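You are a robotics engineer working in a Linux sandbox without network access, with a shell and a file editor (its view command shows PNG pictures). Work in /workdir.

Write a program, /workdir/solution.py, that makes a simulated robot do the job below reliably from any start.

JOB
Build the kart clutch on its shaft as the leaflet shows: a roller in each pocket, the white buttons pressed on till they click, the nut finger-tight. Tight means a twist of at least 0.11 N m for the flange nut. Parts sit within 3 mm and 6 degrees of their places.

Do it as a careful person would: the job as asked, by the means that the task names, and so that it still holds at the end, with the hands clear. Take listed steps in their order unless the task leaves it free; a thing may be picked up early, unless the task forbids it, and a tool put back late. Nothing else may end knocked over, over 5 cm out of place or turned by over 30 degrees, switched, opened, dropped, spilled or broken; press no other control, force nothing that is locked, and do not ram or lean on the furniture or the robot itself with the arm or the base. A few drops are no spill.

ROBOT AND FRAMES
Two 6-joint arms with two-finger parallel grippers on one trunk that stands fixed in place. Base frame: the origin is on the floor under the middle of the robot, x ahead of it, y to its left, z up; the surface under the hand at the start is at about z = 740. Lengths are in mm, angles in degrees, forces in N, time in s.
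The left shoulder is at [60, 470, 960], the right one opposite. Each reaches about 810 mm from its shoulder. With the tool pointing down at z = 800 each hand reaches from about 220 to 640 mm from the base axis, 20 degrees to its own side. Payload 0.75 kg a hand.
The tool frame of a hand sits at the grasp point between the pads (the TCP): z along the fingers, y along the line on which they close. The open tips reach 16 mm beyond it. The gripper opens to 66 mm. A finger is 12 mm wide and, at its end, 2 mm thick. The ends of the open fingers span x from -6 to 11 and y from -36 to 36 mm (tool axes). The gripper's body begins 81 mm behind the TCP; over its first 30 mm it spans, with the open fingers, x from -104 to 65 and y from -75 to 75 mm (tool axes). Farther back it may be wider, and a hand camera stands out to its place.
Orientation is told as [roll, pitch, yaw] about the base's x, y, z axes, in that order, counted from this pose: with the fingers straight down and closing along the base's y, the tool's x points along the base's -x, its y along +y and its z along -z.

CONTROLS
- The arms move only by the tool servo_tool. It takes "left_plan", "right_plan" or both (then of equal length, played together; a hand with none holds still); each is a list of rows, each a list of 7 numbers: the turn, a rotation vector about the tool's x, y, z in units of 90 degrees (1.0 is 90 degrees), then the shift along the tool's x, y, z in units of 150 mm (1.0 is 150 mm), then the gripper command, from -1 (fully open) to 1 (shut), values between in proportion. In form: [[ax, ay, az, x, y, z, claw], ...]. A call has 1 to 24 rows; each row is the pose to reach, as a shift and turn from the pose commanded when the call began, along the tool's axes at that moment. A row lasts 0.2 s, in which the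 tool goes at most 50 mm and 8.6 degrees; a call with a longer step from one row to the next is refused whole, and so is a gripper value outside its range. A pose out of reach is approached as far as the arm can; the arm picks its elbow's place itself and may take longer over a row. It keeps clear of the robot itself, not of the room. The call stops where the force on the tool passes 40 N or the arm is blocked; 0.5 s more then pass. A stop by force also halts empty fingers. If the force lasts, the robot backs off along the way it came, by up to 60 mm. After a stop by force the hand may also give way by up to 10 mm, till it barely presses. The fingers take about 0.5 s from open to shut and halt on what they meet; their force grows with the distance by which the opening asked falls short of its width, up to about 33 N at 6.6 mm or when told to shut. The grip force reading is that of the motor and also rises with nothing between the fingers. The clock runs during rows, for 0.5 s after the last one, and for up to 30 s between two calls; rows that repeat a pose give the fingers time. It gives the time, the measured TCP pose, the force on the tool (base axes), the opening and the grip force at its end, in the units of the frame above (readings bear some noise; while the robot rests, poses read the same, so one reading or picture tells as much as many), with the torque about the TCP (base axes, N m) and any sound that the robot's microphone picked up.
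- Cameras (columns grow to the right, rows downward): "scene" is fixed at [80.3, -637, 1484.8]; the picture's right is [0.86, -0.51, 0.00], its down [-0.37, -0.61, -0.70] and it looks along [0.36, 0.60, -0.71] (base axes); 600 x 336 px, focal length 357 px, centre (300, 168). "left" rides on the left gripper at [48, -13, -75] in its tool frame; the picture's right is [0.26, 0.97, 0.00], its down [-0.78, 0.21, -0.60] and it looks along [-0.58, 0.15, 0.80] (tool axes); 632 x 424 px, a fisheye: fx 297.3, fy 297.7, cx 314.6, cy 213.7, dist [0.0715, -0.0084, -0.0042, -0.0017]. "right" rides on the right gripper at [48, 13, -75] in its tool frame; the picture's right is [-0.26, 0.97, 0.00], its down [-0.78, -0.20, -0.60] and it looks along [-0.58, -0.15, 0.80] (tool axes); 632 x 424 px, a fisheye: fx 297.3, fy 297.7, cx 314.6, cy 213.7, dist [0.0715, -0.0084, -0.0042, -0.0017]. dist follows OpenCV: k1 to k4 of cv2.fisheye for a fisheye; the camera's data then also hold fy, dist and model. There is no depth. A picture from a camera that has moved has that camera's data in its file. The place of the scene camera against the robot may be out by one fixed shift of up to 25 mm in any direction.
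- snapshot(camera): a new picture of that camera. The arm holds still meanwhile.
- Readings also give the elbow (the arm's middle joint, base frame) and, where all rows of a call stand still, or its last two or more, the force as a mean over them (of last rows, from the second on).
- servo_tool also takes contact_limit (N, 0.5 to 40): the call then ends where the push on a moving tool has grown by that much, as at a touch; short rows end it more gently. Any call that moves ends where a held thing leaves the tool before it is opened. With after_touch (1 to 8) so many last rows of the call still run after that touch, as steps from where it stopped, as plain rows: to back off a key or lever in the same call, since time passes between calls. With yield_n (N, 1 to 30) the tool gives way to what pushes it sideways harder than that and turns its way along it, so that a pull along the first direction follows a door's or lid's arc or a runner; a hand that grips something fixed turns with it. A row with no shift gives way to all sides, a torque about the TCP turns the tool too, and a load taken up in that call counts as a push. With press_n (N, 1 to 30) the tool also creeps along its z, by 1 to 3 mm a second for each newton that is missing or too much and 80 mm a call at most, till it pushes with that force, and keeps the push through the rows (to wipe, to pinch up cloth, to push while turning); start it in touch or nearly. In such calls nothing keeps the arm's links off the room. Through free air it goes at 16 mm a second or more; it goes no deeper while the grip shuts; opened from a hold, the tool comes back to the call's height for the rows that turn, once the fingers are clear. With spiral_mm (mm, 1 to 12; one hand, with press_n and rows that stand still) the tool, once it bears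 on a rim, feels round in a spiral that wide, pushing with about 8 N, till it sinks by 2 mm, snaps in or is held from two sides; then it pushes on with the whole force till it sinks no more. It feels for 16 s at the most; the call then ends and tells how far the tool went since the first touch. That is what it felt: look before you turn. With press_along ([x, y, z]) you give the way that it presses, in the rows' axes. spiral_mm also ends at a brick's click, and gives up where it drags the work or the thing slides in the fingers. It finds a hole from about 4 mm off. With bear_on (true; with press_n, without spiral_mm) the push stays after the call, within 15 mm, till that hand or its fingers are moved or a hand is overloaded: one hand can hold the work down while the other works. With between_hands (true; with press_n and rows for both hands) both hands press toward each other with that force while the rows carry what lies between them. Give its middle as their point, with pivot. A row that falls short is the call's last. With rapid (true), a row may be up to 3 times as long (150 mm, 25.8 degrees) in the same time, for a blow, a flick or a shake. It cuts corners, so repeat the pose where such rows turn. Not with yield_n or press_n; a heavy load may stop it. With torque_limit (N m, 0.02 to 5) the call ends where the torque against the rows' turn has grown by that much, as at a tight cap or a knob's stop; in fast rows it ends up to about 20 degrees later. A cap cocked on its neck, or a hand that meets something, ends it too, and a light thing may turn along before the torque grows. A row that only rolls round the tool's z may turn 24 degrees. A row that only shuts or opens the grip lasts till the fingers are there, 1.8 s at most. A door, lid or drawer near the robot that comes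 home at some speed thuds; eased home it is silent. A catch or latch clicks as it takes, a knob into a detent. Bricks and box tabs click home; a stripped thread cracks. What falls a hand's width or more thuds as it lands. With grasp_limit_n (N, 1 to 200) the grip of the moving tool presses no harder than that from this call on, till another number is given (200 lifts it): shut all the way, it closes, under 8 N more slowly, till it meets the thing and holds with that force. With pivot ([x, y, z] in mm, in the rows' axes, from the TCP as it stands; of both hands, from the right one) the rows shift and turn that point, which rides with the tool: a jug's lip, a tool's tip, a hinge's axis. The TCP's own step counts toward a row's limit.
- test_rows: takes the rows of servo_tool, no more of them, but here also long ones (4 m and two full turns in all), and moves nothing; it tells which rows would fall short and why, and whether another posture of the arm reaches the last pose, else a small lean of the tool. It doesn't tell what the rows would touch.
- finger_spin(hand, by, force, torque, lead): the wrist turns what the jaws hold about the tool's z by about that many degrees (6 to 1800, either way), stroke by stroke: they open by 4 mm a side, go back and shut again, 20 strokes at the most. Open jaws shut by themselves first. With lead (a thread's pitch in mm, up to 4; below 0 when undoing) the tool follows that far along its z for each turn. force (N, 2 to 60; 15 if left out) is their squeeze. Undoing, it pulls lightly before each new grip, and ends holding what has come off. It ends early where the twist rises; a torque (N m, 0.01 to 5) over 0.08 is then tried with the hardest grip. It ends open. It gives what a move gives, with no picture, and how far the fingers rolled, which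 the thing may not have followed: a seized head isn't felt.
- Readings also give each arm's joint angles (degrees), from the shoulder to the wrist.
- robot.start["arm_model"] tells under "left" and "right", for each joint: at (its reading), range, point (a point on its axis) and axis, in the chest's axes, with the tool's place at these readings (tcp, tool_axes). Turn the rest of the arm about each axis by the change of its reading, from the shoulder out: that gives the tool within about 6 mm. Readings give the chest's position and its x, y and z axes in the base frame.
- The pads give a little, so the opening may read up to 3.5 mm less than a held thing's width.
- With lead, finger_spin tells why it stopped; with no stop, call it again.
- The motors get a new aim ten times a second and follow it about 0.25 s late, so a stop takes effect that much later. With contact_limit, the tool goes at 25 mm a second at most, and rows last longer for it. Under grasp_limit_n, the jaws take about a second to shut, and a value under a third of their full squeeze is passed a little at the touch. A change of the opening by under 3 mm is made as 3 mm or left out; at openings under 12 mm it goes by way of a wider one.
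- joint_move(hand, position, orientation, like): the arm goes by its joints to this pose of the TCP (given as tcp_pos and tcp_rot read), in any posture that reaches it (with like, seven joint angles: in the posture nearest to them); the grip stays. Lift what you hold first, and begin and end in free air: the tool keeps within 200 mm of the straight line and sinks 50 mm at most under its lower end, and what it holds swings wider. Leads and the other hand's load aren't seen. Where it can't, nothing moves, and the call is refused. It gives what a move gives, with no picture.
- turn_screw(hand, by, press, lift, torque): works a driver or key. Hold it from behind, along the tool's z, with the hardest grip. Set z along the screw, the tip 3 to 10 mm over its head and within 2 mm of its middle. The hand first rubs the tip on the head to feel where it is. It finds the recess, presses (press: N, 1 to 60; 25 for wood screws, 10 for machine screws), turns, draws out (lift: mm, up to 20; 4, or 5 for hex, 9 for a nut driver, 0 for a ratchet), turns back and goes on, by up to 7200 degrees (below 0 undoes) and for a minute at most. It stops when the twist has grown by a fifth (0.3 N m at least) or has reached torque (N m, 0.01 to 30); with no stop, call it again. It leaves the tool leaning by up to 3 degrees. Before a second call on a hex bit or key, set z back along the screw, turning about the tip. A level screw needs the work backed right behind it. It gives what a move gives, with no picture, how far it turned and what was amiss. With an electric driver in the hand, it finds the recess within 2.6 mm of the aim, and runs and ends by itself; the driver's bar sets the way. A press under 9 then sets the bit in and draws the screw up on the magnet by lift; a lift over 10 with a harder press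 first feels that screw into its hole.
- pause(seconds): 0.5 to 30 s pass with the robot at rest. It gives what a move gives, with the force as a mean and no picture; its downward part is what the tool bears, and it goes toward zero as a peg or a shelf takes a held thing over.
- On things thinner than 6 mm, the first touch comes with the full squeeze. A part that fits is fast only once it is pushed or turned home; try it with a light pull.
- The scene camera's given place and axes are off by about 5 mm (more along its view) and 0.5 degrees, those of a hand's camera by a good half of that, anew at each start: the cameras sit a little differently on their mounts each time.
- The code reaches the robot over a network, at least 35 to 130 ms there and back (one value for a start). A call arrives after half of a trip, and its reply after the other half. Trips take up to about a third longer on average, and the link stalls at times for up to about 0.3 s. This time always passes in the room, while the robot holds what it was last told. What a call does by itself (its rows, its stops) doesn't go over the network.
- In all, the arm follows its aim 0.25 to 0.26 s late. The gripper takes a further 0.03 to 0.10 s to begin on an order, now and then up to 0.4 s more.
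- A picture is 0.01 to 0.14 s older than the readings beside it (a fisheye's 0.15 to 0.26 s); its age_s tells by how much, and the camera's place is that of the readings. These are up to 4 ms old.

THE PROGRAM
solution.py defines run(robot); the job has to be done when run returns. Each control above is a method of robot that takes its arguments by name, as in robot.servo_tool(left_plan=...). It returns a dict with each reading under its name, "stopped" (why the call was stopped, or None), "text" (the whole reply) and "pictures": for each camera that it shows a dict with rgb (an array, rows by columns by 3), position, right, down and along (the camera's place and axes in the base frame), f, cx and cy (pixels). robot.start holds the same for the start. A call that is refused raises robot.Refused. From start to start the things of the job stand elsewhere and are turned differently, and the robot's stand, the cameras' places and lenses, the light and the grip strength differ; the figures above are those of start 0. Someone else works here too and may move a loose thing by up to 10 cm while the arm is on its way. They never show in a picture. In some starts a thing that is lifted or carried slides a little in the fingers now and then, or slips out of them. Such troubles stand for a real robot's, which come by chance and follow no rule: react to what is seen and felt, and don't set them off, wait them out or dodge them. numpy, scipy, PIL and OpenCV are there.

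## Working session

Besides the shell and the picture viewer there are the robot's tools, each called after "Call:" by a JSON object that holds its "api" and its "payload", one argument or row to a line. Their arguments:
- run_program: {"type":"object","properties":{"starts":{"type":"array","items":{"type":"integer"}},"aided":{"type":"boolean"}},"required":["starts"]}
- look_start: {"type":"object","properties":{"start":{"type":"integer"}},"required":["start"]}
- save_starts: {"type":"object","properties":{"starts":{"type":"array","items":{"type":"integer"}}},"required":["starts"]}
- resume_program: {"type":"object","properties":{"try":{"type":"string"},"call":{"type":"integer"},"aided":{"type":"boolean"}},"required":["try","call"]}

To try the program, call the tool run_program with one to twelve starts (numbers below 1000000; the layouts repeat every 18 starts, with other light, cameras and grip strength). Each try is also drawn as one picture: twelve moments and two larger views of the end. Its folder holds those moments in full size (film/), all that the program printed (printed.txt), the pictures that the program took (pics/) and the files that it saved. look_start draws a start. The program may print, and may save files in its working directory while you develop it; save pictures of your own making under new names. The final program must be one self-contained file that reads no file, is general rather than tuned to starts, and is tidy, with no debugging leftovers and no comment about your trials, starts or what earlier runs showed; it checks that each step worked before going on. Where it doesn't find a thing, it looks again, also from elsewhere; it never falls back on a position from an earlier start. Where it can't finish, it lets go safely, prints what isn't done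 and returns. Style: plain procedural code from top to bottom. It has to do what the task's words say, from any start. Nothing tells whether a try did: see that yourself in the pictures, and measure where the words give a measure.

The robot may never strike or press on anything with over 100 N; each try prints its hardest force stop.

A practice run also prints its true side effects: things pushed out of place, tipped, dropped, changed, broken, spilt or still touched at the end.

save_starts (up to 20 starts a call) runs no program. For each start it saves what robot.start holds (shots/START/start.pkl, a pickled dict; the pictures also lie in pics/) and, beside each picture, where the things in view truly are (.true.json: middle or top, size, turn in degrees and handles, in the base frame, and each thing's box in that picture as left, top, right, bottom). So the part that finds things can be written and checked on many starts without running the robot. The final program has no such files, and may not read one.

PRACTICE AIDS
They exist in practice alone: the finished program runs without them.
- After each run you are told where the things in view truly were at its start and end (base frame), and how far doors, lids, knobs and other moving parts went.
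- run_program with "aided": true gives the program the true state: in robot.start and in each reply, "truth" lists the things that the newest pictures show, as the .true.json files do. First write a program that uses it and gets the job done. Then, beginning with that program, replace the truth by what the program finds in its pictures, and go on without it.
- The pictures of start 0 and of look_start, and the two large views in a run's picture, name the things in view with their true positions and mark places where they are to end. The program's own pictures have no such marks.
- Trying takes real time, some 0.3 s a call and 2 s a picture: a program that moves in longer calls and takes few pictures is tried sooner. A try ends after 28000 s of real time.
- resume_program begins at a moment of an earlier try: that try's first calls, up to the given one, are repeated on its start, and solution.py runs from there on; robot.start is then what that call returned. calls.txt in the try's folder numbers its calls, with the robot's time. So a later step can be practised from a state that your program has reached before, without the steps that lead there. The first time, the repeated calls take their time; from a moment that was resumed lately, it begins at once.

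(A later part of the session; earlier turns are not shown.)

Call:
{"api": "run_program", "payload": {
  "starts": [55,42,46,50,51,52,53,38,44,49],
  "aided": true
}}

```text
start 55: the program ran to its end; ended at 1827 s after 750 calls; force stops 0; side effects: none; picture: runs/029_start55/film.png
truly, at the start (base frame, mm): shaft spacer middle [388.0, -214.0, 745.0], turned -140.0 degrees; fixed sheave middle [549.0, 59.0, 769.0], turned -42.0 degrees; idler bushing middle [396.0, -281.0, 747.0], turned 99.0 degrees; sliding sheave middle [445.0, 302.0, 756.0], turned 118.0 degrees; roller weight middle [511.0, -280.0, 757.0], turned -7.0 degrees; roller weight middle [506.0, -321.0, 757.0], turned -7.0 degrees; roller weight middle [501.0, -363.0, 757.0], turned -7.0 degrees; roller weight middle [561.0, -286.0, 757.0], turned -7.0 degrees; roller weight middle [556.0, -328.0, 757.0], turned -7.0 degrees; roller weight middle [550.0, -369.0, 757.0], turned -7.0 degrees; ramp plate middle [270.0, -251.0, 748.0], turned 54.0 degrees; thick washer middle [659.0, -100.0, 742.0], turned -62.0 degrees; slide button middle [489.0, -473.0, 746.0], turned 117.0 degrees; slide button middle [594.0, -131.0, 746.0], turned -76.0 degrees; slide button middle [564.0, -439.0, 746.0], turned 150.0 degrees; flange nut middle [654.0, -365.0, 747.0], turned -55.0 degrees
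truly, at the end (base frame, mm): fixed sheave middle [494.0, -160.0, 809.0], turned 85.0 degrees; sliding sheave middle [494.0, -160.0, 822.0], turned -155.0 degrees; roller weight middle [463.0, -174.0, 827.0], turned -155.0 degrees; roller weight middle [492.0, -192.0, 827.0], turned -95.0 degrees; ramp plate middle [495.0, -160.0, 846.0], turned 85.0 degrees; thick washer middle [496.0, -160.0, 856.0], turned 24.0 degrees; slide button middle [470.0, -194.0, 839.0], turned -100.0 degrees; slide button middle [476.0, -121.0, 839.0], turned -164.0 degrees; flange nut middle [495.0, -160.0, 866.0], turned 26.0 degrees; roller rest middle [531.0, -325.0, 746.0], turned -98.0 degrees
calibration: 2758 marks, misfit 0.32 mm
setback: the nut does not sit on the thread
the clutch is built

start 42: the program ran to its end; ended at 2820 s after 1012 calls; force stops 1, the hardest at 40 N; side effects: none; picture: runs/029_start42/film.png
truly, at the start (base frame, mm): shaft spacer middle [314.0, 99.0, 745.0], turned -13.0 degrees; fixed sheave middle [414.0, 236.0, 769.0], turned 19.0 degrees; idler bushing middle [520.0, 153.0, 747.0], turned 169.0 degrees; sliding sheave middle [533.0, 405.0, 756.0], turned -153.0 degrees; roller weight middle [325.0, -126.0, 757.0], turned 31.0 degrees; roller weight middle [347.0, -162.0, 757.0], turned 31.0 degrees; roller weight middle [369.0, -197.0, 757.0], turned 31.0 degrees; roller weight middle [368.0, -100.0, 757.0], turned 31.0 degrees; roller weight middle [390.0, -135.0, 757.0], turned 31.0 degrees; roller weight middle [412.0, -171.0, 757.0], turned 31.0 degrees; ramp plate middle [423.0, -388.0, 748.0], turned -80.0 degrees; thick washer middle [500.0, -128.0, 742.0], turned 134.0 degrees; slide button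 middle [389.0, -271.0, 746.0], turned -23.0 degrees; slide button middle [307.0, 2.0, 746.0], turned -129.0 degrees; slide button middle [451.0, -285.0, 746.0], turned -114.0 degrees; flange nut middle [478.0, -71.0, 747.0], turned -157.0 degrees
truly, at the end (base frame, mm): fixed sheave middle [445.0, 41.0, 809.0], turned 47.0 degrees; sliding sheave middle [445.0, 42.0, 822.0], turned -72.0 degrees; roller weight middle [410.0, 49.0, 827.0], turned 168.0 degrees; roller weight middle [422.0, 15.0, 827.0], turned 46.0 degrees; roller weight middle [467.0, 66.0, 827.0], turned 48.0 degrees; roller weight middle [435.0, 73.0, 827.0], turned 108.0 degrees; roller weight middle [455.0, 9.0, 828.0], turned -63.0 degrees; roller weight middle [477.0, 34.0, 827.0], turned -15.0 degrees; ramp plate middle [423.0, -388.0, 748.0], turned -80.0 degrees; thick washer middle [500.0, -128.0, 742.0], turned 134.0 degrees; slide button middle [405.0, 29.0, 839.0], turned -121.0 degrees; slide button middle [244.0, -32.0, 746.0], turned -24.0 degrees; slide button middle [437.0, -249.0, 746.0], turned 32.0 degrees; flange nut middle [478.0, -71.0, 747.0], turned -157.0 degrees
calibration: 3421 marks, misfit 0.28 mm
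setback: the button does not go on its pin
setback: the button does not go on its pin
setback: the button does not click
setback: the button is not where it was
setback: the button does not click
setback: the button does not click
setback: the button does not click
not done: button, button, ramp plate, washer, nut

start 46: the program ran to its end; ended at 2051 s after 832 calls; force stops 0; side effects: none; picture: runs/029_start46/film.png
truly, at the start (base frame, mm): shaft spacer middle [268.0, -4.0, 745.0], turned 57.0 degrees; fixed sheave middle [492.0, 80.0, 769.0], turned 87.0 degrees; idler bushing middle [356.0, 221.0, 747.0], turned 153.0 degrees; sliding sheave middle [518.0, 285.0, 756.0], turned 107.0 degrees; roller weight middle [407.0, -218.0, 757.0], turned -34.0 degrees; roller weight middle [383.0, -253.0, 757.0], turned -34.0 degrees; roller weight middle [360.0, -287.0, 757.0], turned -34.0 degrees; roller weight middle [448.0, -246.0, 757.0], turned -34.0 degrees; roller weight middle [425.0, -281.0, 757.0], turned -34.0 degrees; roller weight middle [401.0, -316.0, 757.0], turned -34.0 degrees; ramp plate middle [509.0, -486.0, 748.0], turned -76.0 degrees; thick washer middle [606.0, -129.0, 742.0], turned 80.0 degrees; slide button middle [370.0, -88.0, 746.0], turned 164.0 degrees; slide button middle [567.0, -361.0, 746.0], turned 128.0 degrees; flange nut middle [594.0, -19.0, 747.0], turned 144.0 degrees; roller rest middle [404.0, -267.0, 746.0], turned -124.0 degrees
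truly, at the end (base frame, mm): fixed sheave middle [495.0, -110.0, 809.0], turned 103.0 degrees; sliding sheave middle [496.0, -111.0, 822.0], turned -17.0 degrees; roller weight middle [487.0, -76.0, 827.0], turned 103.0 degrees; roller weight middle [464.0, -101.0, 827.0], turned 163.0 degrees; roller weight middle [522.0, -86.0, 827.0], turned -137.0 degrees; roller weight middle [472.0, -134.0, 827.0], turned -137.0 degrees; roller weight middle [530.0, -122.0, 827.0], turned -17.0 degrees; roller weight middle [504.0, -146.0, 827.0], turned 103.0 degrees; ramp plate middle [495.0, -110.0, 846.0], turned 103.0 degrees; thick washer middle [496.0, -110.0, 856.0], turned -63.0 degrees; slide button middle [537.0, -102.0, 839.0], turned -100.0 degrees; slide button middle [467.0, -81.0, 839.0], turned -179.0 degrees; slide button middle [483.0, -151.0, 839.0], turned -103.0 degrees; flange nut middle [495.0, -110.0, 866.0], turned 44.0 degrees; roller rest middle [404.0, -267.0, 746.0], turned -125.0 degrees
calibration: 2911 marks, misfit 0.25 mm
setback: the washer slipped out of the fingers
setback: the idler slipped out of the fingers
setback: the ramp plate slipped out of the fingers
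the clutch is built

start 50: the program ran to its end; ended at 1714 s after 714 calls; force stops 0; side effects: none; picture: runs/029_start50/film.png
truly, at the start (base frame, mm): shaft spacer middle [593.0, -293.0, 745.0], turned -159.0 degrees; fixed sheave middle [557.0, 106.0, 769.0], turned 31.0 degrees; idler bushing middle [340.0, -252.0, 747.0], turned 91.0 degrees; sliding sheave middle [315.0, 99.0, 756.0], turned 111.0 degrees; roller weight middle [450.0, -276.0, 757.0], turned 3.0 degrees; roller weight middle [452.0, -318.0, 757.0], turned 3.0 degrees; roller weight middle [455.0, -360.0, 757.0], turned 3.0 degrees; roller weight middle [500.0, -274.0, 757.0], turned 3.0 degrees; roller weight middle [502.0, -316.0, 757.0], turned 3.0 degrees; roller weight middle [504.0, -357.0, 757.0], turned 3.0 degrees; ramp plate middle [473.0, -557.0, 748.0], turned -127.0 degrees; thick washer middle [587.0, -378.0, 742.0], turned -124.0 degrees; slide button middle [378.0, -390.0, 746.0], turned 76.0 degrees; slide button middle [646.0, -306.0, 746.0], turned -8.0 degrees; slide button middle [552.0, -219.0, 746.0], turned -81.0 degrees; flange nut middle [571.0, -435.0, 747.0], turned 3.0 degrees
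truly, at the end (base frame, mm): fixed sheave middle [495.0, -110.0, 809.0], turned -44.0 degrees; idler bushing middle [496.0, -110.0, 799.0], turned 122.0 degrees; sliding sheave middle [495.0, -110.0, 822.0], turned 122.0 degrees; roller weight middle [460.0, -112.0, 827.0], turned 2.0 degrees; roller weight middle [529.0, -109.0, 827.0], turned 2.0 degrees; roller weight middle [479.0, -142.0, 827.0], turned 62.0 degrees; ramp plate middle [495.0, -111.0, 846.0], turned -118.0 degrees; thick washer middle [495.0, -111.0, 856.0], turned -127.0 degrees; slide button middle [531.0, -87.0, 839.0], turned -86.0 degrees; slide button middle [458.0, -90.0, 839.0], turned -166.0 degrees; slide button middle [497.0, -152.0, 839.0], turned 158.0 degrees; flange nut middle [495.0, -110.0, 866.0], turned 48.0 degrees; roller rest middle [475.0, -318.0, 746.0], turned -87.0 degrees
calibration: 3675 marks, misfit 0.30 mm
setback: the roller slipped out of the fingers
the clutch is built

start 51: the program ran to its end; ended at 1926 s after 773 calls; force stops 0; side effects: none; picture: runs/029_start51/film.png
truly, at the start (base frame, mm): shaft spacer middle [414.0, 147.0, 745.0], turned 12.0 degrees; fixed sheave middle [545.0, 118.0, 769.0], turned 14.0 degrees; idler bushing middle [348.0, -61.0, 747.0], turned -106.0 degrees; sliding sheave middle [481.0, 389.0, 756.0], turned 144.0 degrees; roller weight middle [491.0, -142.0, 757.0], turned -12.0 degrees; roller weight middle [482.0, -184.0, 757.0], turned -12.0 degrees; roller weight middle [473.0, -225.0, 757.0], turned -12.0 degrees; roller weight middle [539.0, -153.0, 757.0], turned -12.0 degrees; roller weight middle [531.0, -194.0, 757.0], turned -12.0 degrees; roller weight middle [522.0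, -235.0, 757.0], turned -12.0 degrees; ramp plate middle [576.0, -361.0, 748.0], turned -36.0 degrees; thick washer middle [605.0, -76.0, 742.0], turned -87.0 degrees; slide button middle [600.0, -216.0, 746.0], turned -67.0 degrees; slide button middle [267.0, -293.0, 746.0], turned -75.0 degrees; slide button middle [366.0, -130.0, 746.0], turned -32.0 degrees; flange nut middle [246.0, -130.0, 747.0], turned -24.0 degrees
truly, at the end (base frame, mm): fixed sheave middle [495.0, -10.0, 809.0], turned -49.0 degrees; sliding sheave middle [494.0, -10.0, 822.0], turned -58.0 degrees; roller weight middle [511.0, 22.0, 827.0], turned -118.0 degrees; roller weight middle [459.0, -11.0, 827.0], turned 2.0 degrees; roller weight middle [475.0, 20.0, 827.0], turned -58.0 degrees; roller weight middle [528.0, -8.0, 827.0], turned 2.0 degrees; roller weight middle [477.0, -41.0, 827.0], turned 62.0 degrees; roller weight middle [513.0, -39.0, 827.0], turned -58.0 degrees; ramp plate middle [495.0, -11.0, 846.0], turned -58.0 degrees; thick washer middle [495.0, -9.0, 856.0], turned -85.0 degrees; slide button middle [493.0, 32.0, 839.0], turned -171.0 degrees; slide button middle [459.0, -32.0, 839.0], turned -180.0 degrees; flange nut middle [495.0, -10.0, 866.0], turned -147.0 degrees; roller rest middle [505.0, -189.0, 746.0], turned -102.0 degrees
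calibration: 3592 marks, misfit 0.27 mm
the clutch is built

start 52: the program ran to its end; ended at 1643 s after 695 calls; force stops 0; side effects: none; picture: runs/029_start52/film.png
truly, at the start (base frame, mm): shaft spacer middle [356.0, -51.0, 745.0], turned -166.0 degrees; fixed sheave middle [458.0, 38.0, 769.0], turned 158.0 degrees; idler bushing middle [553.0, -72.0, 747.0], turned -150.0 degrees; sliding sheave middle [591.0, 213.0, 756.0], turned -64.0 degrees; roller weight middle [253.0, -204.0, 757.0], turned 36.0 degrees; roller weight middle [278.0, -238.0, 757.0], turned 36.0 degrees; roller weight middle [303.0, -272.0, 757.0], turned 36.0 degrees; roller weight middle [294.0, -175.0, 757.0], turned 36.0 degrees; roller weight middle [318.0, -208.0, 757.0], turned 36.0 degrees; roller weight middle [343.0, -242.0, 757.0], turned 36.0 degrees; ramp plate middle [364.0, -490.0, 748.0], turned -103.0 degrees; thick washer middle [600.0, -174.0, 742.0], turned 56.0 degrees; slide button middle [553.0, -307.0, 746.0], turned 136.0 degrees; slide button middle [397.0, -603.0, 746.0], turned -6.0 degrees; slide button middle [449.0, -286.0, 746.0], turned -169.0 degrees; flange nut middle [548.0, -244.0, 747.0], turned 70.0 degrees
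truly, at the end (base frame, mm): fixed sheave middle [445.0, -160.0, 809.0], turned -156.0 degrees; sliding sheave middle [445.0, -159.0, 822.0], turned -123.0 degrees; roller weight middle [426.0, -189.0, 827.0], turned 57.0 degrees; ramp plate middle [445.0, -160.0, 846.0], turned -123.0 degrees; thick washer middle [445.0, -159.0, 856.0], turned 43.0 degrees; slide button middle [482.0, -140.0, 839.0], turned -99.0 degrees; slide button middle [410.0, -136.0, 839.0], turned -162.0 degrees; slide button middle [443.0, -201.0, 839.0], turned -85.0 degrees; flange nut middle [445.0, -160.0, 866.0], turned 43.0 degrees; roller rest middle [298.0, -224.0, 746.0], turned -54.0 degrees
calibration: 3007 marks, misfit 0.30 mm
the clutch is built

start 53: the program ran to its end; ended at 2214 s after 911 calls; force stops 0; side effects: none; picture: runs/029_start53/film.png
truly, at the start (base frame, mm): shaft spacer middle [478.0, 279.0, 745.0], turned 116.0 degrees; fixed sheave middle [491.0, 148.0, 769.0], turned -170.0 degrees; idler bushing middle [330.0, 210.0, 747.0], turned -162.0 degrees; sliding sheave middle [358.0, 357.0, 756.0], turned 135.0 degrees; roller weight middle [279.0, -79.0, 757.0], turned 24.0 degrees; roller weight middle [296.0, -117.0, 757.0], turned 24.0 degrees; roller weight middle [314.0, -155.0, 757.0], turned 24.0 degrees; roller weight middle [325.0, -58.0, 757.0], turned 24.0 degrees; roller weight middle [342.0, -96.0, 757.0], turned 24.0 degrees; roller weight middle [359.0, -135.0, 757.0], turned 24.0 degrees; ramp plate middle [492.0, -436.0, 748.0], turned -173.0 degrees; thick washer middle [319.0, 66.0, 742.0], turned 38.0 degrees; slide button middle [548.0, 20.0, 746.0], turned -158.0 degrees; slide button middle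 [618.0, -167.0, 746.0], turned 129.0 degrees; slide button middle [315.0, -290.0, 746.0], turned 144.0 degrees; flange nut middle [290.0, -233.0, 747.0], turned 61.0 degrees
truly, at the end (base frame, mm): fixed sheave middle [445.0, -10.0, 809.0], turned 119.0 degrees; sliding sheave middle [444.0, -9.0, 822.0], turned 178.0 degrees; roller weight middle [425.0, -38.0, 827.0], turned 58.0 degrees; roller weight middle [411.0, -8.0, 827.0], turned -2.0 degrees; roller weight middle [460.0, -41.0, 827.0], turned -62.0 degrees; ramp plate middle [445.0, -11.0, 846.0], turned -63.0 degrees; thick washer middle [445.0, -10.0, 856.0], turned 100.0 degrees; slide button middle [446.0, 33.0, 839.0], turned 38.0 degrees; slide button middle [407.0, -29.0, 839.0], turned 161.0 degrees; slide button middle [479.0, -32.0, 839.0], turned -47.0 degrees; flange nut middle [445.0, -10.0, 866.0], turned -33.0 degrees
calibration: 3682 marks, misfit 0.27 mm
setback: the button does not click
setback: the button does not click
setback: the button is not where it was
setback: the button does not click
the clutch is built

start 38: the program ran to its end; ended at 1947 s after 805 calls; force stops 0; side effects: none; picture: runs/029_start38/film.png
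truly, at the start (base frame, mm): shaft spacer middle [556.0, -149.0, 745.0], turned 25.0 degrees; fixed sheave middle [426.0, 90.0, 769.0], turned 82.0 degrees; idler bushing middle [490.0, -14.0, 747.0], turned 47.0 degrees; sliding sheave middle [435.0, 268.0, 756.0], turned 165.0 degrees; roller weight middle [405.0, -250.0, 757.0], turned 7.0 degrees; roller weight middle [410.0, -292.0, 757.0], turned 7.0 degrees; roller weight middle [415.0, -334.0, 757.0], turned 7.0 degrees; roller weight middle [455.0, -244.0, 757.0], turned 7.0 degrees; roller weight middle [460.0, -286.0, 757.0], turned 7.0 degrees; roller weight middle [464.0, -328.0, 757.0], turned 7.0 degrees; ramp plate middle [299.0, -425.0, 748.0], turned -169.0 degrees; thick washer middle [587.0, -89.0, 742.0], turned 28.0 degrees; slide button middle [539.0, -229.0, 746.0], turned 59.0 degrees; slide button middle [521.0, -89.0, 746.0], turned -18.0 degrees; slide button middle [360.0, -73.0, 746.0], turned 83.0 degrees; flange nut middle [269.0, -214.0, 747.0], turned -142.0 degrees
truly, at the end (base frame, mm): fixed sheave middle [445.0, -110.0, 809.0], turned 92.0 degrees; sliding sheave middle [445.0, -109.0, 822.0], turned -177.0 degrees; roller weight middle [464.0, -139.0, 827.0], turned 123.0 degrees; roller weight middle [411.0, -111.0, 827.0], turned -177.0 degrees; roller weight middle [427.0, -82.0, 827.0], turned 123.0 degrees; roller weight middle [429.0, -139.0, 827.0], turned 63.0 degrees; roller weight middle [460.0, -79.0, 827.0], turned 63.0 degrees; roller weight middle [480.0, -107.0, 827.0], turned -177.0 degrees; ramp plate middle [445.0, -110.0, 846.0], turned -57.0 degrees; thick washer middle [445.0, -111.0, 856.0], turned 91.0 degrees; slide button middle [409.0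, -132.0, 839.0], turned -166.0 degrees; slide button middle [442.0, -67.0, 839.0], turned 106.0 degrees; slide button middle [482.0, -128.0, 839.0], turned -113.0 degrees; flange nut middle [445.0, -110.0, 866.0], turned 50.0 degrees; roller rest middle [430.0, -291.0, 746.0], turned -83.0 degrees
calibration: 3202 marks, misfit 0.23 mm
setback: the sliding sheave slipped out of the fingers
the clutch is built

start 44: the program ran to its end; ended at 2116 s after 833 calls; force stops 0; side effects: none; picture: runs/029_start44/film.png
truly, at the start (base frame, mm): shaft spacer middle [562.0, 82.0, 745.0], turned -149.0 degrees; fixed sheave middle [694.0, 325.0, 769.0], turned -28.0 degrees; idler bushing middle [624.0, -152.0, 747.0], turned -122.0 degrees; sliding sheave middle [279.0, 292.0, 756.0], turned -178.0 degrees; roller weight middle [484.0, -179.0, 757.0], turned -3.0 degrees; roller weight middle [482.0, -221.0, 757.0], turned -3.0 degrees; roller weight middle [480.0, -263.0, 757.0], turned -3.0 degrees; roller weight middle [534.0, -182.0, 757.0], turned -3.0 degrees; roller weight middle [532.0, -224.0, 757.0], turned -3.0 degrees; roller weight middle [530.0, -266.0, 757.0], turned -3.0 degrees; ramp plate middle [563.0, -433.0, 748.0], turned -155.0 degrees; thick washer middle [360.0, -334.0, 742.0], turned 41.0 degrees; slide button middle [388.0, -220.0, 746.0], turned -128.0 degrees; slide button middle [408.0, -286.0, 746.0], turned 155.0 degrees; slide button middle [689.0, -253.0, 746.0], turned 68.0 degrees; flange nut middle [395.0, -82.0, 747.0], turned -104.0 degrees
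truly, at the end (base frame, mm): fixed sheave middle [495.0, -61.0, 809.0], turned -92.0 degrees; sliding sheave middle [495.0, -61.0, 822.0], turned -100.0 degrees; roller weight middle [521.0, -82.0, 827.0], turned -40.0 degrees; roller weight middle [461.0, -73.0, 827.0], turned 20.0 degrees; roller weight middle [470.0, -40.0, 827.0], turned 140.0 degrees; roller weight middle [526.0, -50.0, 827.0], turned 20.0 degrees; roller weight middle [490.0, -93.0, 827.0], turned -100.0 degrees; ramp plate middle [495.0, -60.0, 846.0], turned -100.0 degrees; thick washer middle [495.0, -59.0, 856.0], turned 109.0 degrees; slide button middle [522.0, -29.0, 839.0], turned 89.0 degrees; slide button middle [453.0, -54.0, 839.0], turned -153.0 degrees; slide button middle [509.0, -100.0, 839.0], turned 163.0 degrees; flange nut middle [495.0, -60.0, 866.0], turned -94.0 degrees; roller rest middle [504.0, -223.0, 746.0], turned -93.0 degrees
calibration: 3317 marks, misfit 0.26 mm
setback: the button is not where it was
setback: the button does not click
the clutch is built

start 49: the program ran to its end; ended at 1904 s after 795 calls; force stops 0; side effects: none; picture: runs/029_start49/film.png
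truly, at the start (base frame, mm): shaft spacer middle [383.0, -50.0, 745.0], turned -70.0 degrees; fixed sheave middle [539.0, 327.0, 769.0], turned 23.0 degrees; idler bushing middle [366.0, 340.0, 747.0], turned -53.0 degrees; sliding sheave middle [412.0, 491.0, 756.0], turned 177.0 degrees; roller weight middle [474.0, -16.0, 757.0], turned -12.0 degrees; roller weight middle [465.0, -57.0, 757.0], turned -12.0 degrees; roller weight middle [456.0, -98.0, 757.0], turned -12.0 degrees; roller weight middle [522.0, -27.0, 757.0], turned -12.0 degrees; roller weight middle [513.0, -68.0, 757.0], turned -12.0 degrees; roller weight middle [504.0, -109.0, 757.0], turned -12.0 degrees; ramp plate middle [316.0, -269.0, 748.0], turned 56.0 degrees; thick washer middle [566.0, -183.0, 742.0], turned 30.0 degrees; slide button middle [413.0, -221.0, 746.0], turned -15.0 degrees; slide button middle [495.0, -172.0, 746.0], turned -52.0 degrees; slide button middle [594.0, 201.0, 746.0], turned -11.0 degrees; flange nut middle [566.0, 89.0, 747.0], turned 130.0 degrees
truly, at the end (base frame, mm): fixed sheave middle [445.0, 140.0, 809.0], turned 20.0 degrees; sliding sheave middle [445.0, 140.0, 822.0], turned 104.0 degrees; ramp plate middle [445.0, 140.0, 846.0], turned -17.0 degrees; thick washer middle [446.0, 140.0, 856.0], turned 12.0 degrees; slide button middle [486.0, 150.0, 839.0], turned 1.0 degrees; slide button middle [434.0, 99.0, 839.0], turned -97.0 degrees; slide button middle [416.0, 170.0, 839.0], turned 171.0 degrees; flange nut middle [445.0, 140.0, 866.0], turned 91.0 degrees
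calibration: 3283 marks, misfit 0.31 mm
setback: the button is not where it was
setback: the fingers met something over the nut
the clutch is built
```

```bash
cd /workdir; cat dev/lg.sh; grep -n -E "SETBACK|==" runs/029_start42/dbg.txt | grep -A100 -m1 "== button" | head -50
```

```text
#!/bin/sh
# usage: lg.sh run start lo hi [exclude-regex]
awk -v lo=$3 -v hi=$4 '$1>=lo && $1<=hi' /workdir/runs/$1_start$2/dbg.txt | grep -v "None stops so far" | grep -v -E "${5:-spot|bring|fits}" | cut -c1-${W:-140}
239:384 == button right 1.61 fit -24/35 -170/-55
243:390 == button right 2.05 fit 158/35 -170/-55
270:424 == button right 2.64 fit -110/35 -180/-55
274:430 == button right 1.87 fit 65/40 -160/-50
329:568 SETBACK the button does not go on its pin
341:586 == button right 1.57 fit 127/45 -180/-45
345:592 == button right 1.58 fit 117/45 -180/-45
390:698 SETBACK the button does not go on its pin
401:715 == button left 3.49 shift -40/0 30/0
412:731 == button right 1.57 fit 120/45 -90/-45
438:774 SETBACK the button does not click
449:791 == button right 1.57 fit 120/45 -100/-45
452:797 SETBACK the button is not where it was
461:816 == button right 3.72 shift 0/-25 -59/-25
465:821 == button right 3.77 shift 0/-25 -59/-24
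476:835 == button right 1.57 fit 119/45 -100/-45
504:869 SETBACK the button does not click
522:889 == button right 1.57 fit 119/45 -70/-45
549:928 SETBACK the button does not click
561:948 == button right 1.61 fit 119/45 -160/-45
565:954 == button right 1.61 fit 122/45 -160/-45
592:986 SETBACK the button does not click
```

```bash
cd /workdir && dev/lg.sh 029 42 384 600 "spot|bring|fits|pocket"; ls -la --time-style=full-iso runs/029_start42 | grep -E "v008|log.pkl|film.png"
```

```text
384 sheave [-0.7  0.6  0. ] -0.59 0.59
384 ## done roller cpu 3 t 980.20
384 == button right 1.61 fit -24/35 -170/-55
390   hole 0.52 0.61 0.54
390 sight button [ 0.7 -1.5  0. ] 177.67 90.00 0.61 1.00
390 == button right 2.05 fit 158/35 -170/-55
395   hole -0.10 0.31 0.37
395 sight button [-0.2 -0.9  0. ] 3.93 90.00 0.37 1.00
398 down [1.4 0.1 0.1] [-2.7 -1.4  1.5]
399 gripped 11.90
401 in hand [0.7 0.1 0. ] 0.28
405 regrip 0 [ 0.2 -0.1 -0.6] [ 0.2 -0.1 -0.6] 1.28 [58. 58. 58.]
405 sheave [-1.6 -0.3  0. ] 0.44 0.49
408 sink 15.06 6.06 [  0.1  -0.3 -10.8] [-0.6 -1.2  1.6]
409 sink 10.79 5.50 [-0.2 -0.5 -7.4] [0.1 0.5 2. ]
410 sink 7.42 9.42 [-0.6 -0.7 -0.6] [-1.8 -3.1  4.4]
412 sheave [-1.8 -0.4  0. ] -0.07 0.45
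412 on pin 0.60 [-0.9 -0.6  0.3]
413 press 4.00 [ 0.3 -0.7  0.6] [0.1 0.9 7.1]
414   !! servo_tool None heard: snap
414 press 8.00 [0.8 0.1 3.2] [-1.2 -1.9 11.1]
424 sheave [ 0.2 -0.1  0. ] -1.23 0.57
424 ## done button cpu 3 t 1081.20
424 == button right 2.64 fit -110/35 -180/-55
430   hole 0.74 0.55 0.48
430 sight button [ 0.8 -1.3  0. ] 176.16 90.00 0.55 1.00
430 == button right 1.87 fit 65/40 -160/-50
435   hole -0.06 0.37 0.41
435 sight button [-1.8  0.6  0. ] 2.04 90.00 0.41 1.00
438 down [-0.1  0.6  0.8] [-3.2 -1.3  3.6]
439 gripped 11.90
441 in hand [-1.3  0.1  0. ] 0.33
445 regrip 0 [-0.3  0.3  0. ] [-0.3  0.3  0. ] 0.41 [59. 59. 59.]
445 sheave [ 0.8 -1.4  0. ] 0.13 0.50
453 sink 13.48 5.50 [ -2.9   2.4 -10.1] [-2.9 -6.2  3.8]
454 sink 10.14 5.50 [-4.   2.  -9.8] [-2.6 -5.8  4.7]
463 sink 12.35 5.50 [ -5.4   1.5 -10.6] [ -1.6 -13.    1.8]
464 sink 10.60 5.50 [-5.7  1.3 -9.7] [-0.3 -8.4  3.6]
473 sink 13.60 5.50 [ -5.5   1.6 -15.1] [  2.4 -14.1   3.2]
474 sink 15.14 6.14 [ -5.1   1.8 -14.2] [ 4.4 -7.4  3.4]
475 sink 14.23 5.50 [ -4.7   2.1 -13.3] [  3.6 -10.    3.3]
484 sink 12.91 5.50 [ -3.4   2.1 -15.6] [ -6.6 -32.8   2.9]
485 sink 15.64 6.64 [ -3.4   2.3 -15.3] [ -2.9 -22.7   6.1]
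490 felt [ 40.3 -41.5 -24.6] [ 1.7  3.9 -1.7]
492 sink 24.59 13.00 [ 35.4 -34.3 -18.3] [ 3.1  7.8 -2.1]
494 sink 18.33 9.33 [ 34.9 -33.9 -15.7] [ 2.8  7.3 -2.3]
496 sink 15.65 6.65 [ 34.9 -34.  -15.9] [ 2.8  7.8 -2.3]
498 sink 15.93 6.93 [ 35.  -33.6 -14.5] [ 2.9  7.5 -2.3]
500 sink 14.51 5.51 [ 35.2 -33.5 -15.4] [ 2.9  7.7 -2.3]
506 felt [ 82.4 -71.9 -22.5] [-0.3 -1.6 -1.7]
508 sink 22.47 13.00 [ 35.3 -33.7 -15.2] [ 3.   7.6 -2.5]
510 sink 15.21 6.21 [ 35.8 -33.4 -15. ] [ 1.3  3.4 -2.3]
512 sink 15.02 6.02 [ 35.6 -33.8 -15.2] [ 2.9  7.7 -2.4]
514 sink 15.25 6.25 [ 35.8 -33.7 -15.3] [ 2.1  5.3 -2.5]
521 felt [ 81.6 -72.2 -22.3] [ 1.2  3.6 -2.3]
523 sink 22.27 13.00 [ 34.6 -32.3 -14.5] [ 1.4  3.2 -2.4]
525 sink 14.48 5.50 [ 35.4 -33.9 -15.3] [ 2.9  7.  -2. ]
527 sink 15.27 6.27 [ 35.7 -33.9 -15. ] [ 2.9  7.5 -2.2]
529 sink 15.02 6.02 [ 35.1 -33.4 -15.2] [ 2.8  7.6 -2.2]
538 felt [ 81.2 -72.6 -22.5] [ 0.7  2.5 -2.2]
540 sink 22.49 13.00 [ 34.1 -33.9 -16.1] [ 3.   7.2 -2. ]
542 sink 16.06 7.06 [ 34.9 -33.7 -15.3] [ 2.6  7.  -2.3]
544 sink 15.32 6.32 [ 35.6 -33.5 -15.7] [ 3.1  7.6 -2. ]
546 sink 15.72 6.72 [ 34.9 -33.9 -15.6] [ 2.9  7.5 -2.4]
548 sheave [-0.5 -0.7  0. ] -0.10 0.46
548 on pin 15.55 [ 82.1 -69.4 -20.6]
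552 regrip 0 [ 0.2 -0.1  0. ] [ 0.2 -0.1  0. ] 1.24 [62. 62. 63.]
552 sheave [-0.5 -0.4  0. ] 0.40 0.46
560 sink 27.75 13.00 [ 34.9 -26.  -19.5] [ 2.4 10.2  5. ]
562 sink 19.48 10.48 [ 40.3 -20.6  -5.8] [-4.3 -0.   3. ]
564 sink 5.78 7.78 [ 40.2 -24.5  -1.1] [-8.4 -4.8  4.5]
566 sink 1.10 5.50 [ 40.6 -24.4  -1. ] [-7.9 -5.1  3.8]
568 sheave [ 0.7 -1.3  0. ] -0.30 0.43
568 on pin 1.01 [ 76.7 -50.9  -4. ]
568 SETBACK the button does not go on its pin
575 sink 24.30 13.00 [  5.  -14.2 -13.2] [1.  0.7 1.2]
576 sink 13.21 13.00 [ -3.5 -14.6  -1.8] [-3.9 -0.4  2. ]
577 sink 1.76 5.50 [  4.8 -14.7  -1. ] [ 4.   1.5 -2.2]
577 put down [  4.8 -14.7  -0.5]
586 sheave [ 0.1 -0.1  0. ] -0.49 0.56
586 == button right 1.57 fit 127/45 -180/-45
592   hole -0.04 0.33 0.42
592 sight button [-1.9  6.1  0. ] 9.63 90.00 0.42 1.00
592 == button right 1.58 fit 117/45 -180/-45
595   hole -0.08 0.35 0.38
595 sight button [-0.1  0.3  0. ] 0.16 90.00 0.38 1.00
-rw-r--r--  1 agent agent 1657438 1970-01-01 00:00:00.000000000 +0000 film.png
-rw-r--r--  1 agent agent 3142356 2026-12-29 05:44:01.647670523 +0000 log.pkl
-rw-r--r--  1 agent agent  806332 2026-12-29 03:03:28.600312631 +0000 v008.pkl
```

```bash
cd /workdir && for s in 55 42 46 50 51 52 53 38 44 49; do echo $s $(stat -c %y runs/029_start$s/v008.pkl | cut -c12-19) $(stat -c %y runs/029_start$s/log.pkl | cut -c12-19); done; awk '$1>=444 && $1<=494' runs/029_start42/dbg.txt | cut -c1-260; cat dev/jl.py
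```

```text
55 04:17:04
42 03:03:28 05:44:01
46 03:02:52 04:26:34
50 03:02:42 04:13:05
51 03:03:27 04:23:05
52 04:12:10
53 03:03:30 04:39:51
38 04:23:19
44 03:04:00 04:34:58
49 03:03:29 04:23:32
445 regrip 0 [-0.3  0.3  0. ] [-0.3  0.3  0. ] 0.41 [59. 59. 59.]
445 sheave [ 0.8 -1.4  0. ] 0.13 0.50
452 bring 6 [-2.3  2.9  1.5]
453 sink 13.48 5.50 [ -2.9   2.4 -10.1] [-2.9 -6.2  3.8]
454 sink 10.14 5.50 [-4.   2.  -9.8] [-2.6 -5.8  4.7]
462 bring 6 [-4.8  5.8  1.4]
463 sink 12.35 5.50 [ -5.4   1.5 -10.6] [ -1.6 -13.    1.8]
464 sink 10.60 5.50 [-5.7  1.3 -9.7] [-0.3 -8.4  3.6]
472 bring 6 [-4.9  3.8  0.1]
473 sink 13.60 5.50 [ -5.5   1.6 -15.1] [  2.4 -14.1   3.2]
474 sink 15.14 6.14 [ -5.1   1.8 -14.2] [ 4.4 -7.4  3.4]
475 sink 14.23 5.50 [ -4.7   2.1 -13.3] [  3.6 -10.    3.3]
483 bring 6 [-3.1  6.3  4.4]
484 sink 12.91 5.50 [ -3.4   2.1 -15.6] [ -6.6 -32.8   2.9]
485 sink 15.64 6.64 [ -3.4   2.3 -15.3] [ -2.9 -22.7   6.1]
490 felt [ 40.3 -41.5 -24.6] [ 1.7  3.9 -1.7]
492 sink 24.59 13.00 [ 35.4 -34.3 -18.3] [ 3.1  7.8 -2.1]
494 sink 18.33 9.33 [ 34.9 -33.9 -15.7] [ 2.8  7.3 -2.3]
# usage: jl.py run hand lo hi : aims against readings
exec(open('/workdir/dev/lib.py').read())
d,h,lo,hi=sys.argv[1],sys.argv[2],int(sys.argv[3]),int(sys.argv[4])
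ARM.update(pickle.load(open(d+'/arm.pkl','rb'))); L=pickle.load(open(d+'/log.pkl','rb'))
np.set_printoptions(precision=1,suppress=True,linewidth=200)
for i,(n,k,kw,r,aim,load) in enumerate(L):
    if lo<=n<=hi:
        LOAD.update(load); q=read_joints(h,r); nxt=L[i+1][4][h] if i+1<len(L) else q; tip,R=true_tool(h,q)
        print(n,len(kw.get(h+'_plan',[])),'q',q,'aim-q',nxt-q,'tip',tip+R@FINGER_TIP,'F',np.array(r[h+'_contact_force']),r[h+'_width'])stat: cannot statx 'runs/029_start55/v008.pkl': No such file or directory
stat: cannot statx 'runs/029_start52/v008.pkl': No such file or directory
stat: cannot statx 'runs/029_start38/v008.pkl': No such file or directory
```

```bash
cd /workdir && python3 dev/jl.py runs/029_start42 right 443 494 | cut -c1-200; python3 - <<'EOF'
import pickle
L=pickle.load(open('/workdir/runs/029_start42/log.pkl','rb'))
for n,k,kw,r,aim,load in L:
    if n in (486,487,488,489,490,491,492): print(n,k,r['stopped'],r['text'][:300].replace('\n',' | '))
EOF
```

```text
443 22 q [  62.4   51.1   60.   -55.6   40.1 -104.1] aim-q [ 0.2 -1.   0.4 -0.8 -0.2  0.6] tip [478.1  69.2 858.5] F [1.3 0.  2.6] 11.9
444 2 q [  62.4   51.2   60.1  -56.3   39.9 -103.5] aim-q [-0.  -1.5 -0.3  0.2  0.1 -0.4] tip [478.6  69.5 858.9] F [ 2.2  4.8 -0.3] 11.9
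446 9 q [  62.4   50.6   61.8  -58.2   38.4 -101.9] aim-q [-0.7 -1.7  0.1 -0.   0.2  0.4] tip [477.8  69.1 857.8] F [3.4 8.5 1.1] 11.9
447 9 q [  62.3   50.3   62.6  -59.1   37.6 -101. ] aim-q [-1.  -1.6  0.6 -0.5 -0.2  0.7] tip [477.9  68.6 858.1] F [2.7 8.  1.7] 11.9
448 9 q [ 62.2  49.8  64.  -61.1  36.4 -99. ] aim-q [-1.2 -1.3  0.2  0.5  0.2 -0.3] tip [478.2  67.9 858.5] F [1.5 6.1 4.8] 11.9
449 9 q [ 62.1  49.6  64.8 -62.7  35.7 -97.6] aim-q [-1.3 -0.4  0.5  0.5 -0.   0.1] tip [479.4  67.1 858.3] F [-0.7  4.7  9.6] 11.9
450 9 q [ 60.9  49.8  66.2 -63.4  35.  -96.7] aim-q [-0.1 -0.7 -0.2 -0.5  0.2  0.6] tip [487.6  55.1 848. ] F [0.5 2.5 2. ] 11.9
451 9 q [ 61.8  50.3  64.1 -61.4  37.  -98.3] aim-q [ 0.4 -0.8 -0.8 -0.4  0.1  0.1] tip [482.2  61.5 851.4] F [-3.  -5.6  0.7] 11.9
452 9 q [ 61.9  50.5  63.6 -61.1  37.5 -98.6] aim-q [ 0.7 -0.8 -1.1 -0.   0.2 -0.2] tip [482.6  61.7 851.8] F [-3.6 -8.1  1.3] 11.9
453 11 q [ 61.6  50.8  63.6 -60.7  36.8 -97.5] aim-q [ 0.2 -0.6 -0.5  0.1 -0.2  0.2] tip [483.4  62.  848.4] F [-3.3 -5.9  3.9] 11.9
454 11 q [ 61.4  50.9  63.4 -60.   36.5 -96.9] aim-q [ 0.2 -0.5 -0.3  0.3 -0.4  0. ] tip [484.6  62.1 848. ] F [-3.3 -5.1  5.3] 11.9
455 14 q [ 61.9  51.1  62.8 -60.6  38.3 -99. ] aim-q [ 0.8 -2.  -0.8 -0.1 -0.  -0.2] tip [483.   61.4 849.3] F [ 0.4 -2.1 -2.4] 11.9
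456 9 q [ 62.   51.4  61.8 -60.   39.5 -99.5] aim-q [ 0.8 -1.  -0.7 -0.1 -0.4 -0.1] tip [483.8  61.1 850.7] F [-3.6 -9.1  0.7] 11.9
457 9 q [ 62.1  51.6  61.5 -59.7  39.9 -99.8] aim-q [ 1.2 -0.9 -1.2 -0.1  0.1 -0.1] tip [484.   61.  850.7] F [-2.  -9.9  0.6] 11.9
458 9 q [  62.2   51.9   60.6  -58.9   40.9 -100.2] aim-q [ 1.4 -1.  -0.9 -0.5 -0.3  0.1] tip [484.3  60.7 850.8] F [-1.7 -9.   0.8] 11.9
459 9 q [  62.2   52.    60.3  -58.7   41.4 -100.4] aim-q [ 1.8 -0.8 -1.4 -0.2  0.1 -0. ] tip [484.4  60.3 851. ] F [ -2.6 -10.5  -0.2] 11.9
460 9 q [  62.4   52.5   59.3  -58.5   42.6 -100.6] aim-q [ 2.  -1.  -1.2 -0.1 -0.5 -0. ] tip [484.8  59.9 850.8] F [ -2.8 -13.1   0.5] 11.9
461 9 q [  62.5   52.9   58.5  -58.1   43.6 -100.8] aim-q [ 2.3 -0.9 -1.5 -0.1 -0.5 -0.1] tip [485.   59.5 850.7] F [ -4.3 -14.7   1.1] 11.9
462 9 q [  62.5   53.2   57.7  -57.6   44.5 -101. ] aim-q [ 2.7 -0.8 -1.8 -0.1 -0.4 -0.2] tip [485.4  58.9 850.6] F [ -4.1 -16.8   1.6] 11.9
463 19 q [ 61.8  51.6  62.3 -61.5  37.9 -98.3] aim-q [ 2.9 -0.9 -0.9 -0.4 -0.7  1. ] tip [485.7  63.1 848.9] F [ -2.3 -13.1   2.1] 11.9
464 12 q [  61.4   51.6   61.7  -58.7   37.8 -100.3] aim-q [ 2.  -0.9 -0.5  0.3 -0.6  0.3] tip [486.2  63.2 847.9] F [-0.7 -8.9  3.8] 11.9
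465 13 q [  61.1   51.4   61.1  -54.9   38.  -103.2] aim-q [ 2.  -2.4 -0.6  0.4 -0.3 -0.1] tip [485.5  62.7 848.5] F [ 5.9  2.6 -3.1] 11.9
466 9 q [  61.3   51.3   61.1  -55.1   38.5 -102.9] aim-q [ 2.8 -2.  -0.4  0.1 -0.5  0.2] tip [484.2  62.1 848.5] F [ 4.8 -1.5 -2. ] 11.9
467 9 q [  61.3   51.3   60.4  -54.4   39.5 -103.5] aim-q [ 3.1 -2.2 -1.2 -0.3 -0.8  0.2] tip [484.7  61.7 851.3] F [  0.1 -11.   -4.8] 11.9
468 9 q [  61.4   51.5   60.   -54.2   40.  -103.3] aim-q [ 3.3 -1.1 -1.1 -0.3 -0.7  0.4] tip [485.   61.5 851.4] F [ -1.7 -14.9  -0.1] 11.9
469 9 q [  61.5   51.7   59.8  -54.9   40.4 -102.9] aim-q [ 3.5 -1.1 -1.3  0.3 -0.6  0.2] tip [485.2  61.3 851.7] F [  2.2 -11.8  -0.5] 11.9
470 9 q [  61.6   51.8   59.6  -55.    40.9 -102.7] aim-q [ 3.9 -1.1 -1.3  0.2 -0.6  0.4] tip [485.3  61.1 851.6] F [  1.4 -14.   -2. ] 11.9
471 9 q [  61.6   52.    59.2  -54.9   41.3 -102.7] aim-q [ 4.2 -1.1 -1.3 -0.2 -0.5  0.6] tip [485.5  60.9 851.6] F [  0.5 -15.9  -1.1] 11.9
472 9 q [  61.7   52.2   59.   -55.3   41.7 -102.3] aim-q [ 4.5 -1.1 -1.5  0.2 -0.3  0.3] tip [485.7  60.7 851.8] F [  0.8 -13.6   0. ] 11.9
473 17 q [ 61.8  51.1  62.6 -61.7  38.  -97.9] aim-q [ 4.7 -0.8 -0.9  0.5 -0.7  0.4] tip [485.8  62.9 853.5] F [  2.5 -14.3   3.2] 11.9
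474 12 q [ 61.6  51.1  62.1 -59.5  38.1 -99.2] aim-q [ 3.5 -1.1 -0.4  1.1 -0.9 -0. ] tip [485.6  62.6 852.5] F [ 4.8 -7.6  4.1] 11.9
475 12 q [  61.4   51.1   61.7  -57.2   38.2 -100.6] aim-q [ 3.5 -1.  -0.4  0.6 -0.9  0.3] tip [485.3  62.3 851.5] F [  3.3 -10.    3.5] 11.9
476 14 q [ 61.9  50.7  63.1 -60.4  38.1 -99.5] aim-q [ 4.6 -2.5 -0.6  0.3 -0.2 -0. ] tip [482.7  61.7 852.3] F [11.   1.  -4.8] 11.9
477 9 q [ 62.   50.9  62.3 -59.6  39.1 -99.9] aim-q [ 4.6 -1.4 -1.4 -0.1 -0.7 -0.2] tip [482.7  61.2 852.3] F [  1.8 -13.9  -2.8] 11.9
478 9 q [  62.    51.2   61.7  -58.8   39.7 -100.8] aim-q [ 4.8 -1.4 -1.7 -0.1 -0.4  0.1] tip [482.8  61.  852. ] F [  2.6 -16.1  -3.1] 11.9
479 9 q [  62.1   51.7   60.5  -57.6   41.1 -101.9] aim-q [ 5.  -1.7 -1.4 -0.6 -1.1  0.3] tip [483.   60.5 851.5] F [  1.1 -18.5  -4.4] 11.9
480 9 q [  62.2   52.    59.8  -57.1   42.  -102.6] aim-q [ 5.2 -1.6 -2.  -0.  -0.8 -0. ] tip [483.1  60.2 851.4] F [  2.7 -17.   -5.6] 11.9
481 9 q [  62.3   52.4   58.6  -56.3   43.4 -103.4] aim-q [ 5.4 -1.7 -2.1 -0.1 -1.2 -0.1] tip [483.4  59.7 852.1] F [  0.  -21.8  -5.3] 11.9
482 9 q [  62.4   52.9   57.4  -55.5   44.8 -104.1] aim-q [ 5.7 -1.7 -2.5 -0.1 -1.3 -0.2] tip [483.6  59.1 851.8] F [ -0.2 -23.9  -5.3] 11.9
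483 9 q [  62.5   53.7   55.7  -54.4   46.5 -105.4] aim-q [ 5.9 -1.9 -2.5 -0.3 -1.8  0.1] tip [483.9  58.7 851. ] F [ -4.5 -30.5  -4.7] 12.2
484 21 q [ 62.   50.7  63.3 -62.   37.9 -97.6] aim-q [ 6.  -1.  -2.6  0.2 -1.9  0.2] tip [483.6  62.4 853.9] F [ -7.9 -33.6   2.5] 12.2
485 11 q [ 61.9  50.7  62.9 -60.7  38.1 -98.4] aim-q [ 4.7 -1.1 -1.4  0.  -2.1  0.8] tip [483.8  62.2 853.5] F [ -2.7 -22.9   5.7] 12.2
486 20 q [ 66.6  50.9  61.7 -62.2  35.9 -96.8] aim-q [-0.2 -2.1 -0.6  0.2  0.1 -0.1] tip [439.1 107.7 863.4] F [ 1.4  1.8 -0.9] 11.9
487 20 q [ 66.6  50.9  61.6 -58.9  36.6 -98.5] aim-q [-0.2 -2.5 -0.5 -0.2 -0.1 -0.7] tip [436.1 105.  858.9] F [ 0.8  2.2 -2.6] 11.9
488 20 q [ 66.6  50.8  61.6 -60.4  37.  -99. ] aim-q [-0.1 -1.3 -0.5  0.   0.2  0.1] tip [439.1 103.6 861.9] F [ 0.2  2.  -0.2] 11.9
489 20 q [ 66.5  50.9  61.5 -63.2  36.4 -97.7] aim-q [-0.1 -1.9 -0.4 -0.2  0.1 -0. ] tip [442.4 106.2 866. ] F [ 1.1  3.2 -1. ] 11.9
490 20 q [ 66.5  50.9  61.5 -61.1  36.4 -98. ] aim-q [-0.1 -2.2 -0.4 -0.1  0.   0.3] tip [439.9 105.8 862.9] F [ 1.   4.1 -1.8] 11.9
491 16 q [ 68.8  52.7  56.9 -58.4  40.8 -99.8] aim-q [-0.3 -2.5  0.4 -0.3 -0.2  0.2] tip [423.7 119.6 866.5] F [ 2.1  7.8 -1.6] 11.9
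492 15 q [ 65.9  51.1  61.9 -60.5  36.7 -98.4] aim-q [-0.3 -2.4 -0.  -0.5 -0.   0.3] tip [444.8  98.7 856.6] F [ 2.1  7.2 -1.4] 11.9
493 14 q [ 68.3  52.1  58.5 -59.2  39.7 -98.7] aim-q [-0.4 -2.1  0.3 -0.5 -0.2  0.2] tip [427.2 115.1 865. ] F [ 1.8  6.3 -0.7] 11.9
494 13 q [ 65.9  51.4  61.9 -61.   36.7 -97.6] aim-q [-0.3 -2.5  0.1 -0.3 -0.2 -0.1] tip [445.4  98.3 854. ] F [ 2.6  6.8 -1.7] 11.9
486 servo_tool None t: 1254.1 | left_tcp_pos: [364.7, 470.3, 1067.9] | left_tcp_rot: [0.0, -0.1, 0.6] | left_contact_force: [-0.5, 0.0, -0.2] | left_ft_torque: [0.02, -0.01, 0.0] | left_width: 65.6 | left_grip_force: 0.1 | left_joint angles: [-0.1, -10.4, 0.0, 100.1, 0.0, 90.3, 0.5] | left_elbow: [63.9, 470.0, 1265.9] | right_tcp_pos: [
487 servo_tool None t: 1258.7 | left_tcp_pos: [364.7, 470.3, 1067.9] | left_tcp_rot: [0.0, -0.1, 0.6] | left_contact_force: [0.4, 1.3, 0.5] | left_ft_torque: [-0.03, 0.0, 0.04] | left_width: 65.6 | left_grip_force: 0.0 | left_joint angles: [-0.1, -10.4, 0.0, 100.1, 0.0, 90.3, 0.5] | left_elbow: [63.9, 470.0, 1265.9] | right_tcp_pos: [42
488 servo_tool None t: 1263.4 | left_tcp_pos: [364.7, 470.3, 1067.9] | left_tcp_rot: [0.0, -0.1, 0.6] | left_contact_force: [-0.5, -0.3, -0.7] | left_ft_torque: [0.0, -0.03, 0.01] | left_width: 65.6 | left_grip_force: 0.1 | left_joint angles: [-0.1, -10.4, 0.0, 100.1, 0.0, 90.3, 0.5] | left_elbow: [63.9, 470.0, 1265.9] | right_tcp_pos: 
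489 servo_tool None t: 1268.0 | left_tcp_pos: [364.7, 470.3, 1067.9] | left_tcp_rot: [0.0, -0.1, 0.6] | left_contact_force: [0.0, 0.6, -0.8] | left_ft_torque: [0.01, 0.02, 0.01] | left_width: 65.6 | left_grip_force: 0.2 | left_joint angles: [-0.1, -10.4, 0.0, 100.1, 0.0, 90.3, 0.5] | left_elbow: [63.9, 470.0, 1265.9] | right_tcp_pos: [4
490 servo_tool None t: 1272.7 | left_tcp_pos: [364.7, 470.3, 1067.9] | left_tcp_rot: [0.0, -0.1, 0.6] | left_contact_force: [-0.1, 0.5, 0.0] | left_mean force: [-0.05, -0.04, 0.04] | left_ft_torque: [0.04, 0.04, -0.03] | left_width: 65.6 | left_grip_force: 0.1 | left_joint angles: [-0.1, -10.4, 0.0, 100.1, 0.0, 90.3, 0.5] | left_elbow: 
491 servo_tool None t: 1276.5 | left_tcp_pos: [364.7, 470.3, 1067.9] | left_tcp_rot: [0.0, -0.1, 0.6] | left_contact_force: [-0.2, 0.1, 0.5] | left_ft_torque: [-0.06, 0.0, 0.01] | left_width: 65.6 | left_grip_force: 0.0 | left_joint angles: [-0.1, -10.4, 0.0, 100.1, 0.0, 90.3, 0.5] | left_elbow: [63.9, 470.0, 1265.9] | right_tcp_pos: [4
492 servo_tool None t: 1280.2 | left_tcp_pos: [364.7, 470.3, 1067.9] | left_tcp_rot: [0.0, -0.1, 0.6] | left_contact_force: [0.9, -1.1, 0.1] | left_mean force: [0.01, -0.09, -0.23] | left_ft_torque: [-0.01, -0.01, 0.01] | left_width: 65.6 | left_grip_force: 0.0 | left_joint angles: [-0.1, -10.4, 0.0, 100.1, 0.0, 90.3, 0.5] | left_elbow:
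```

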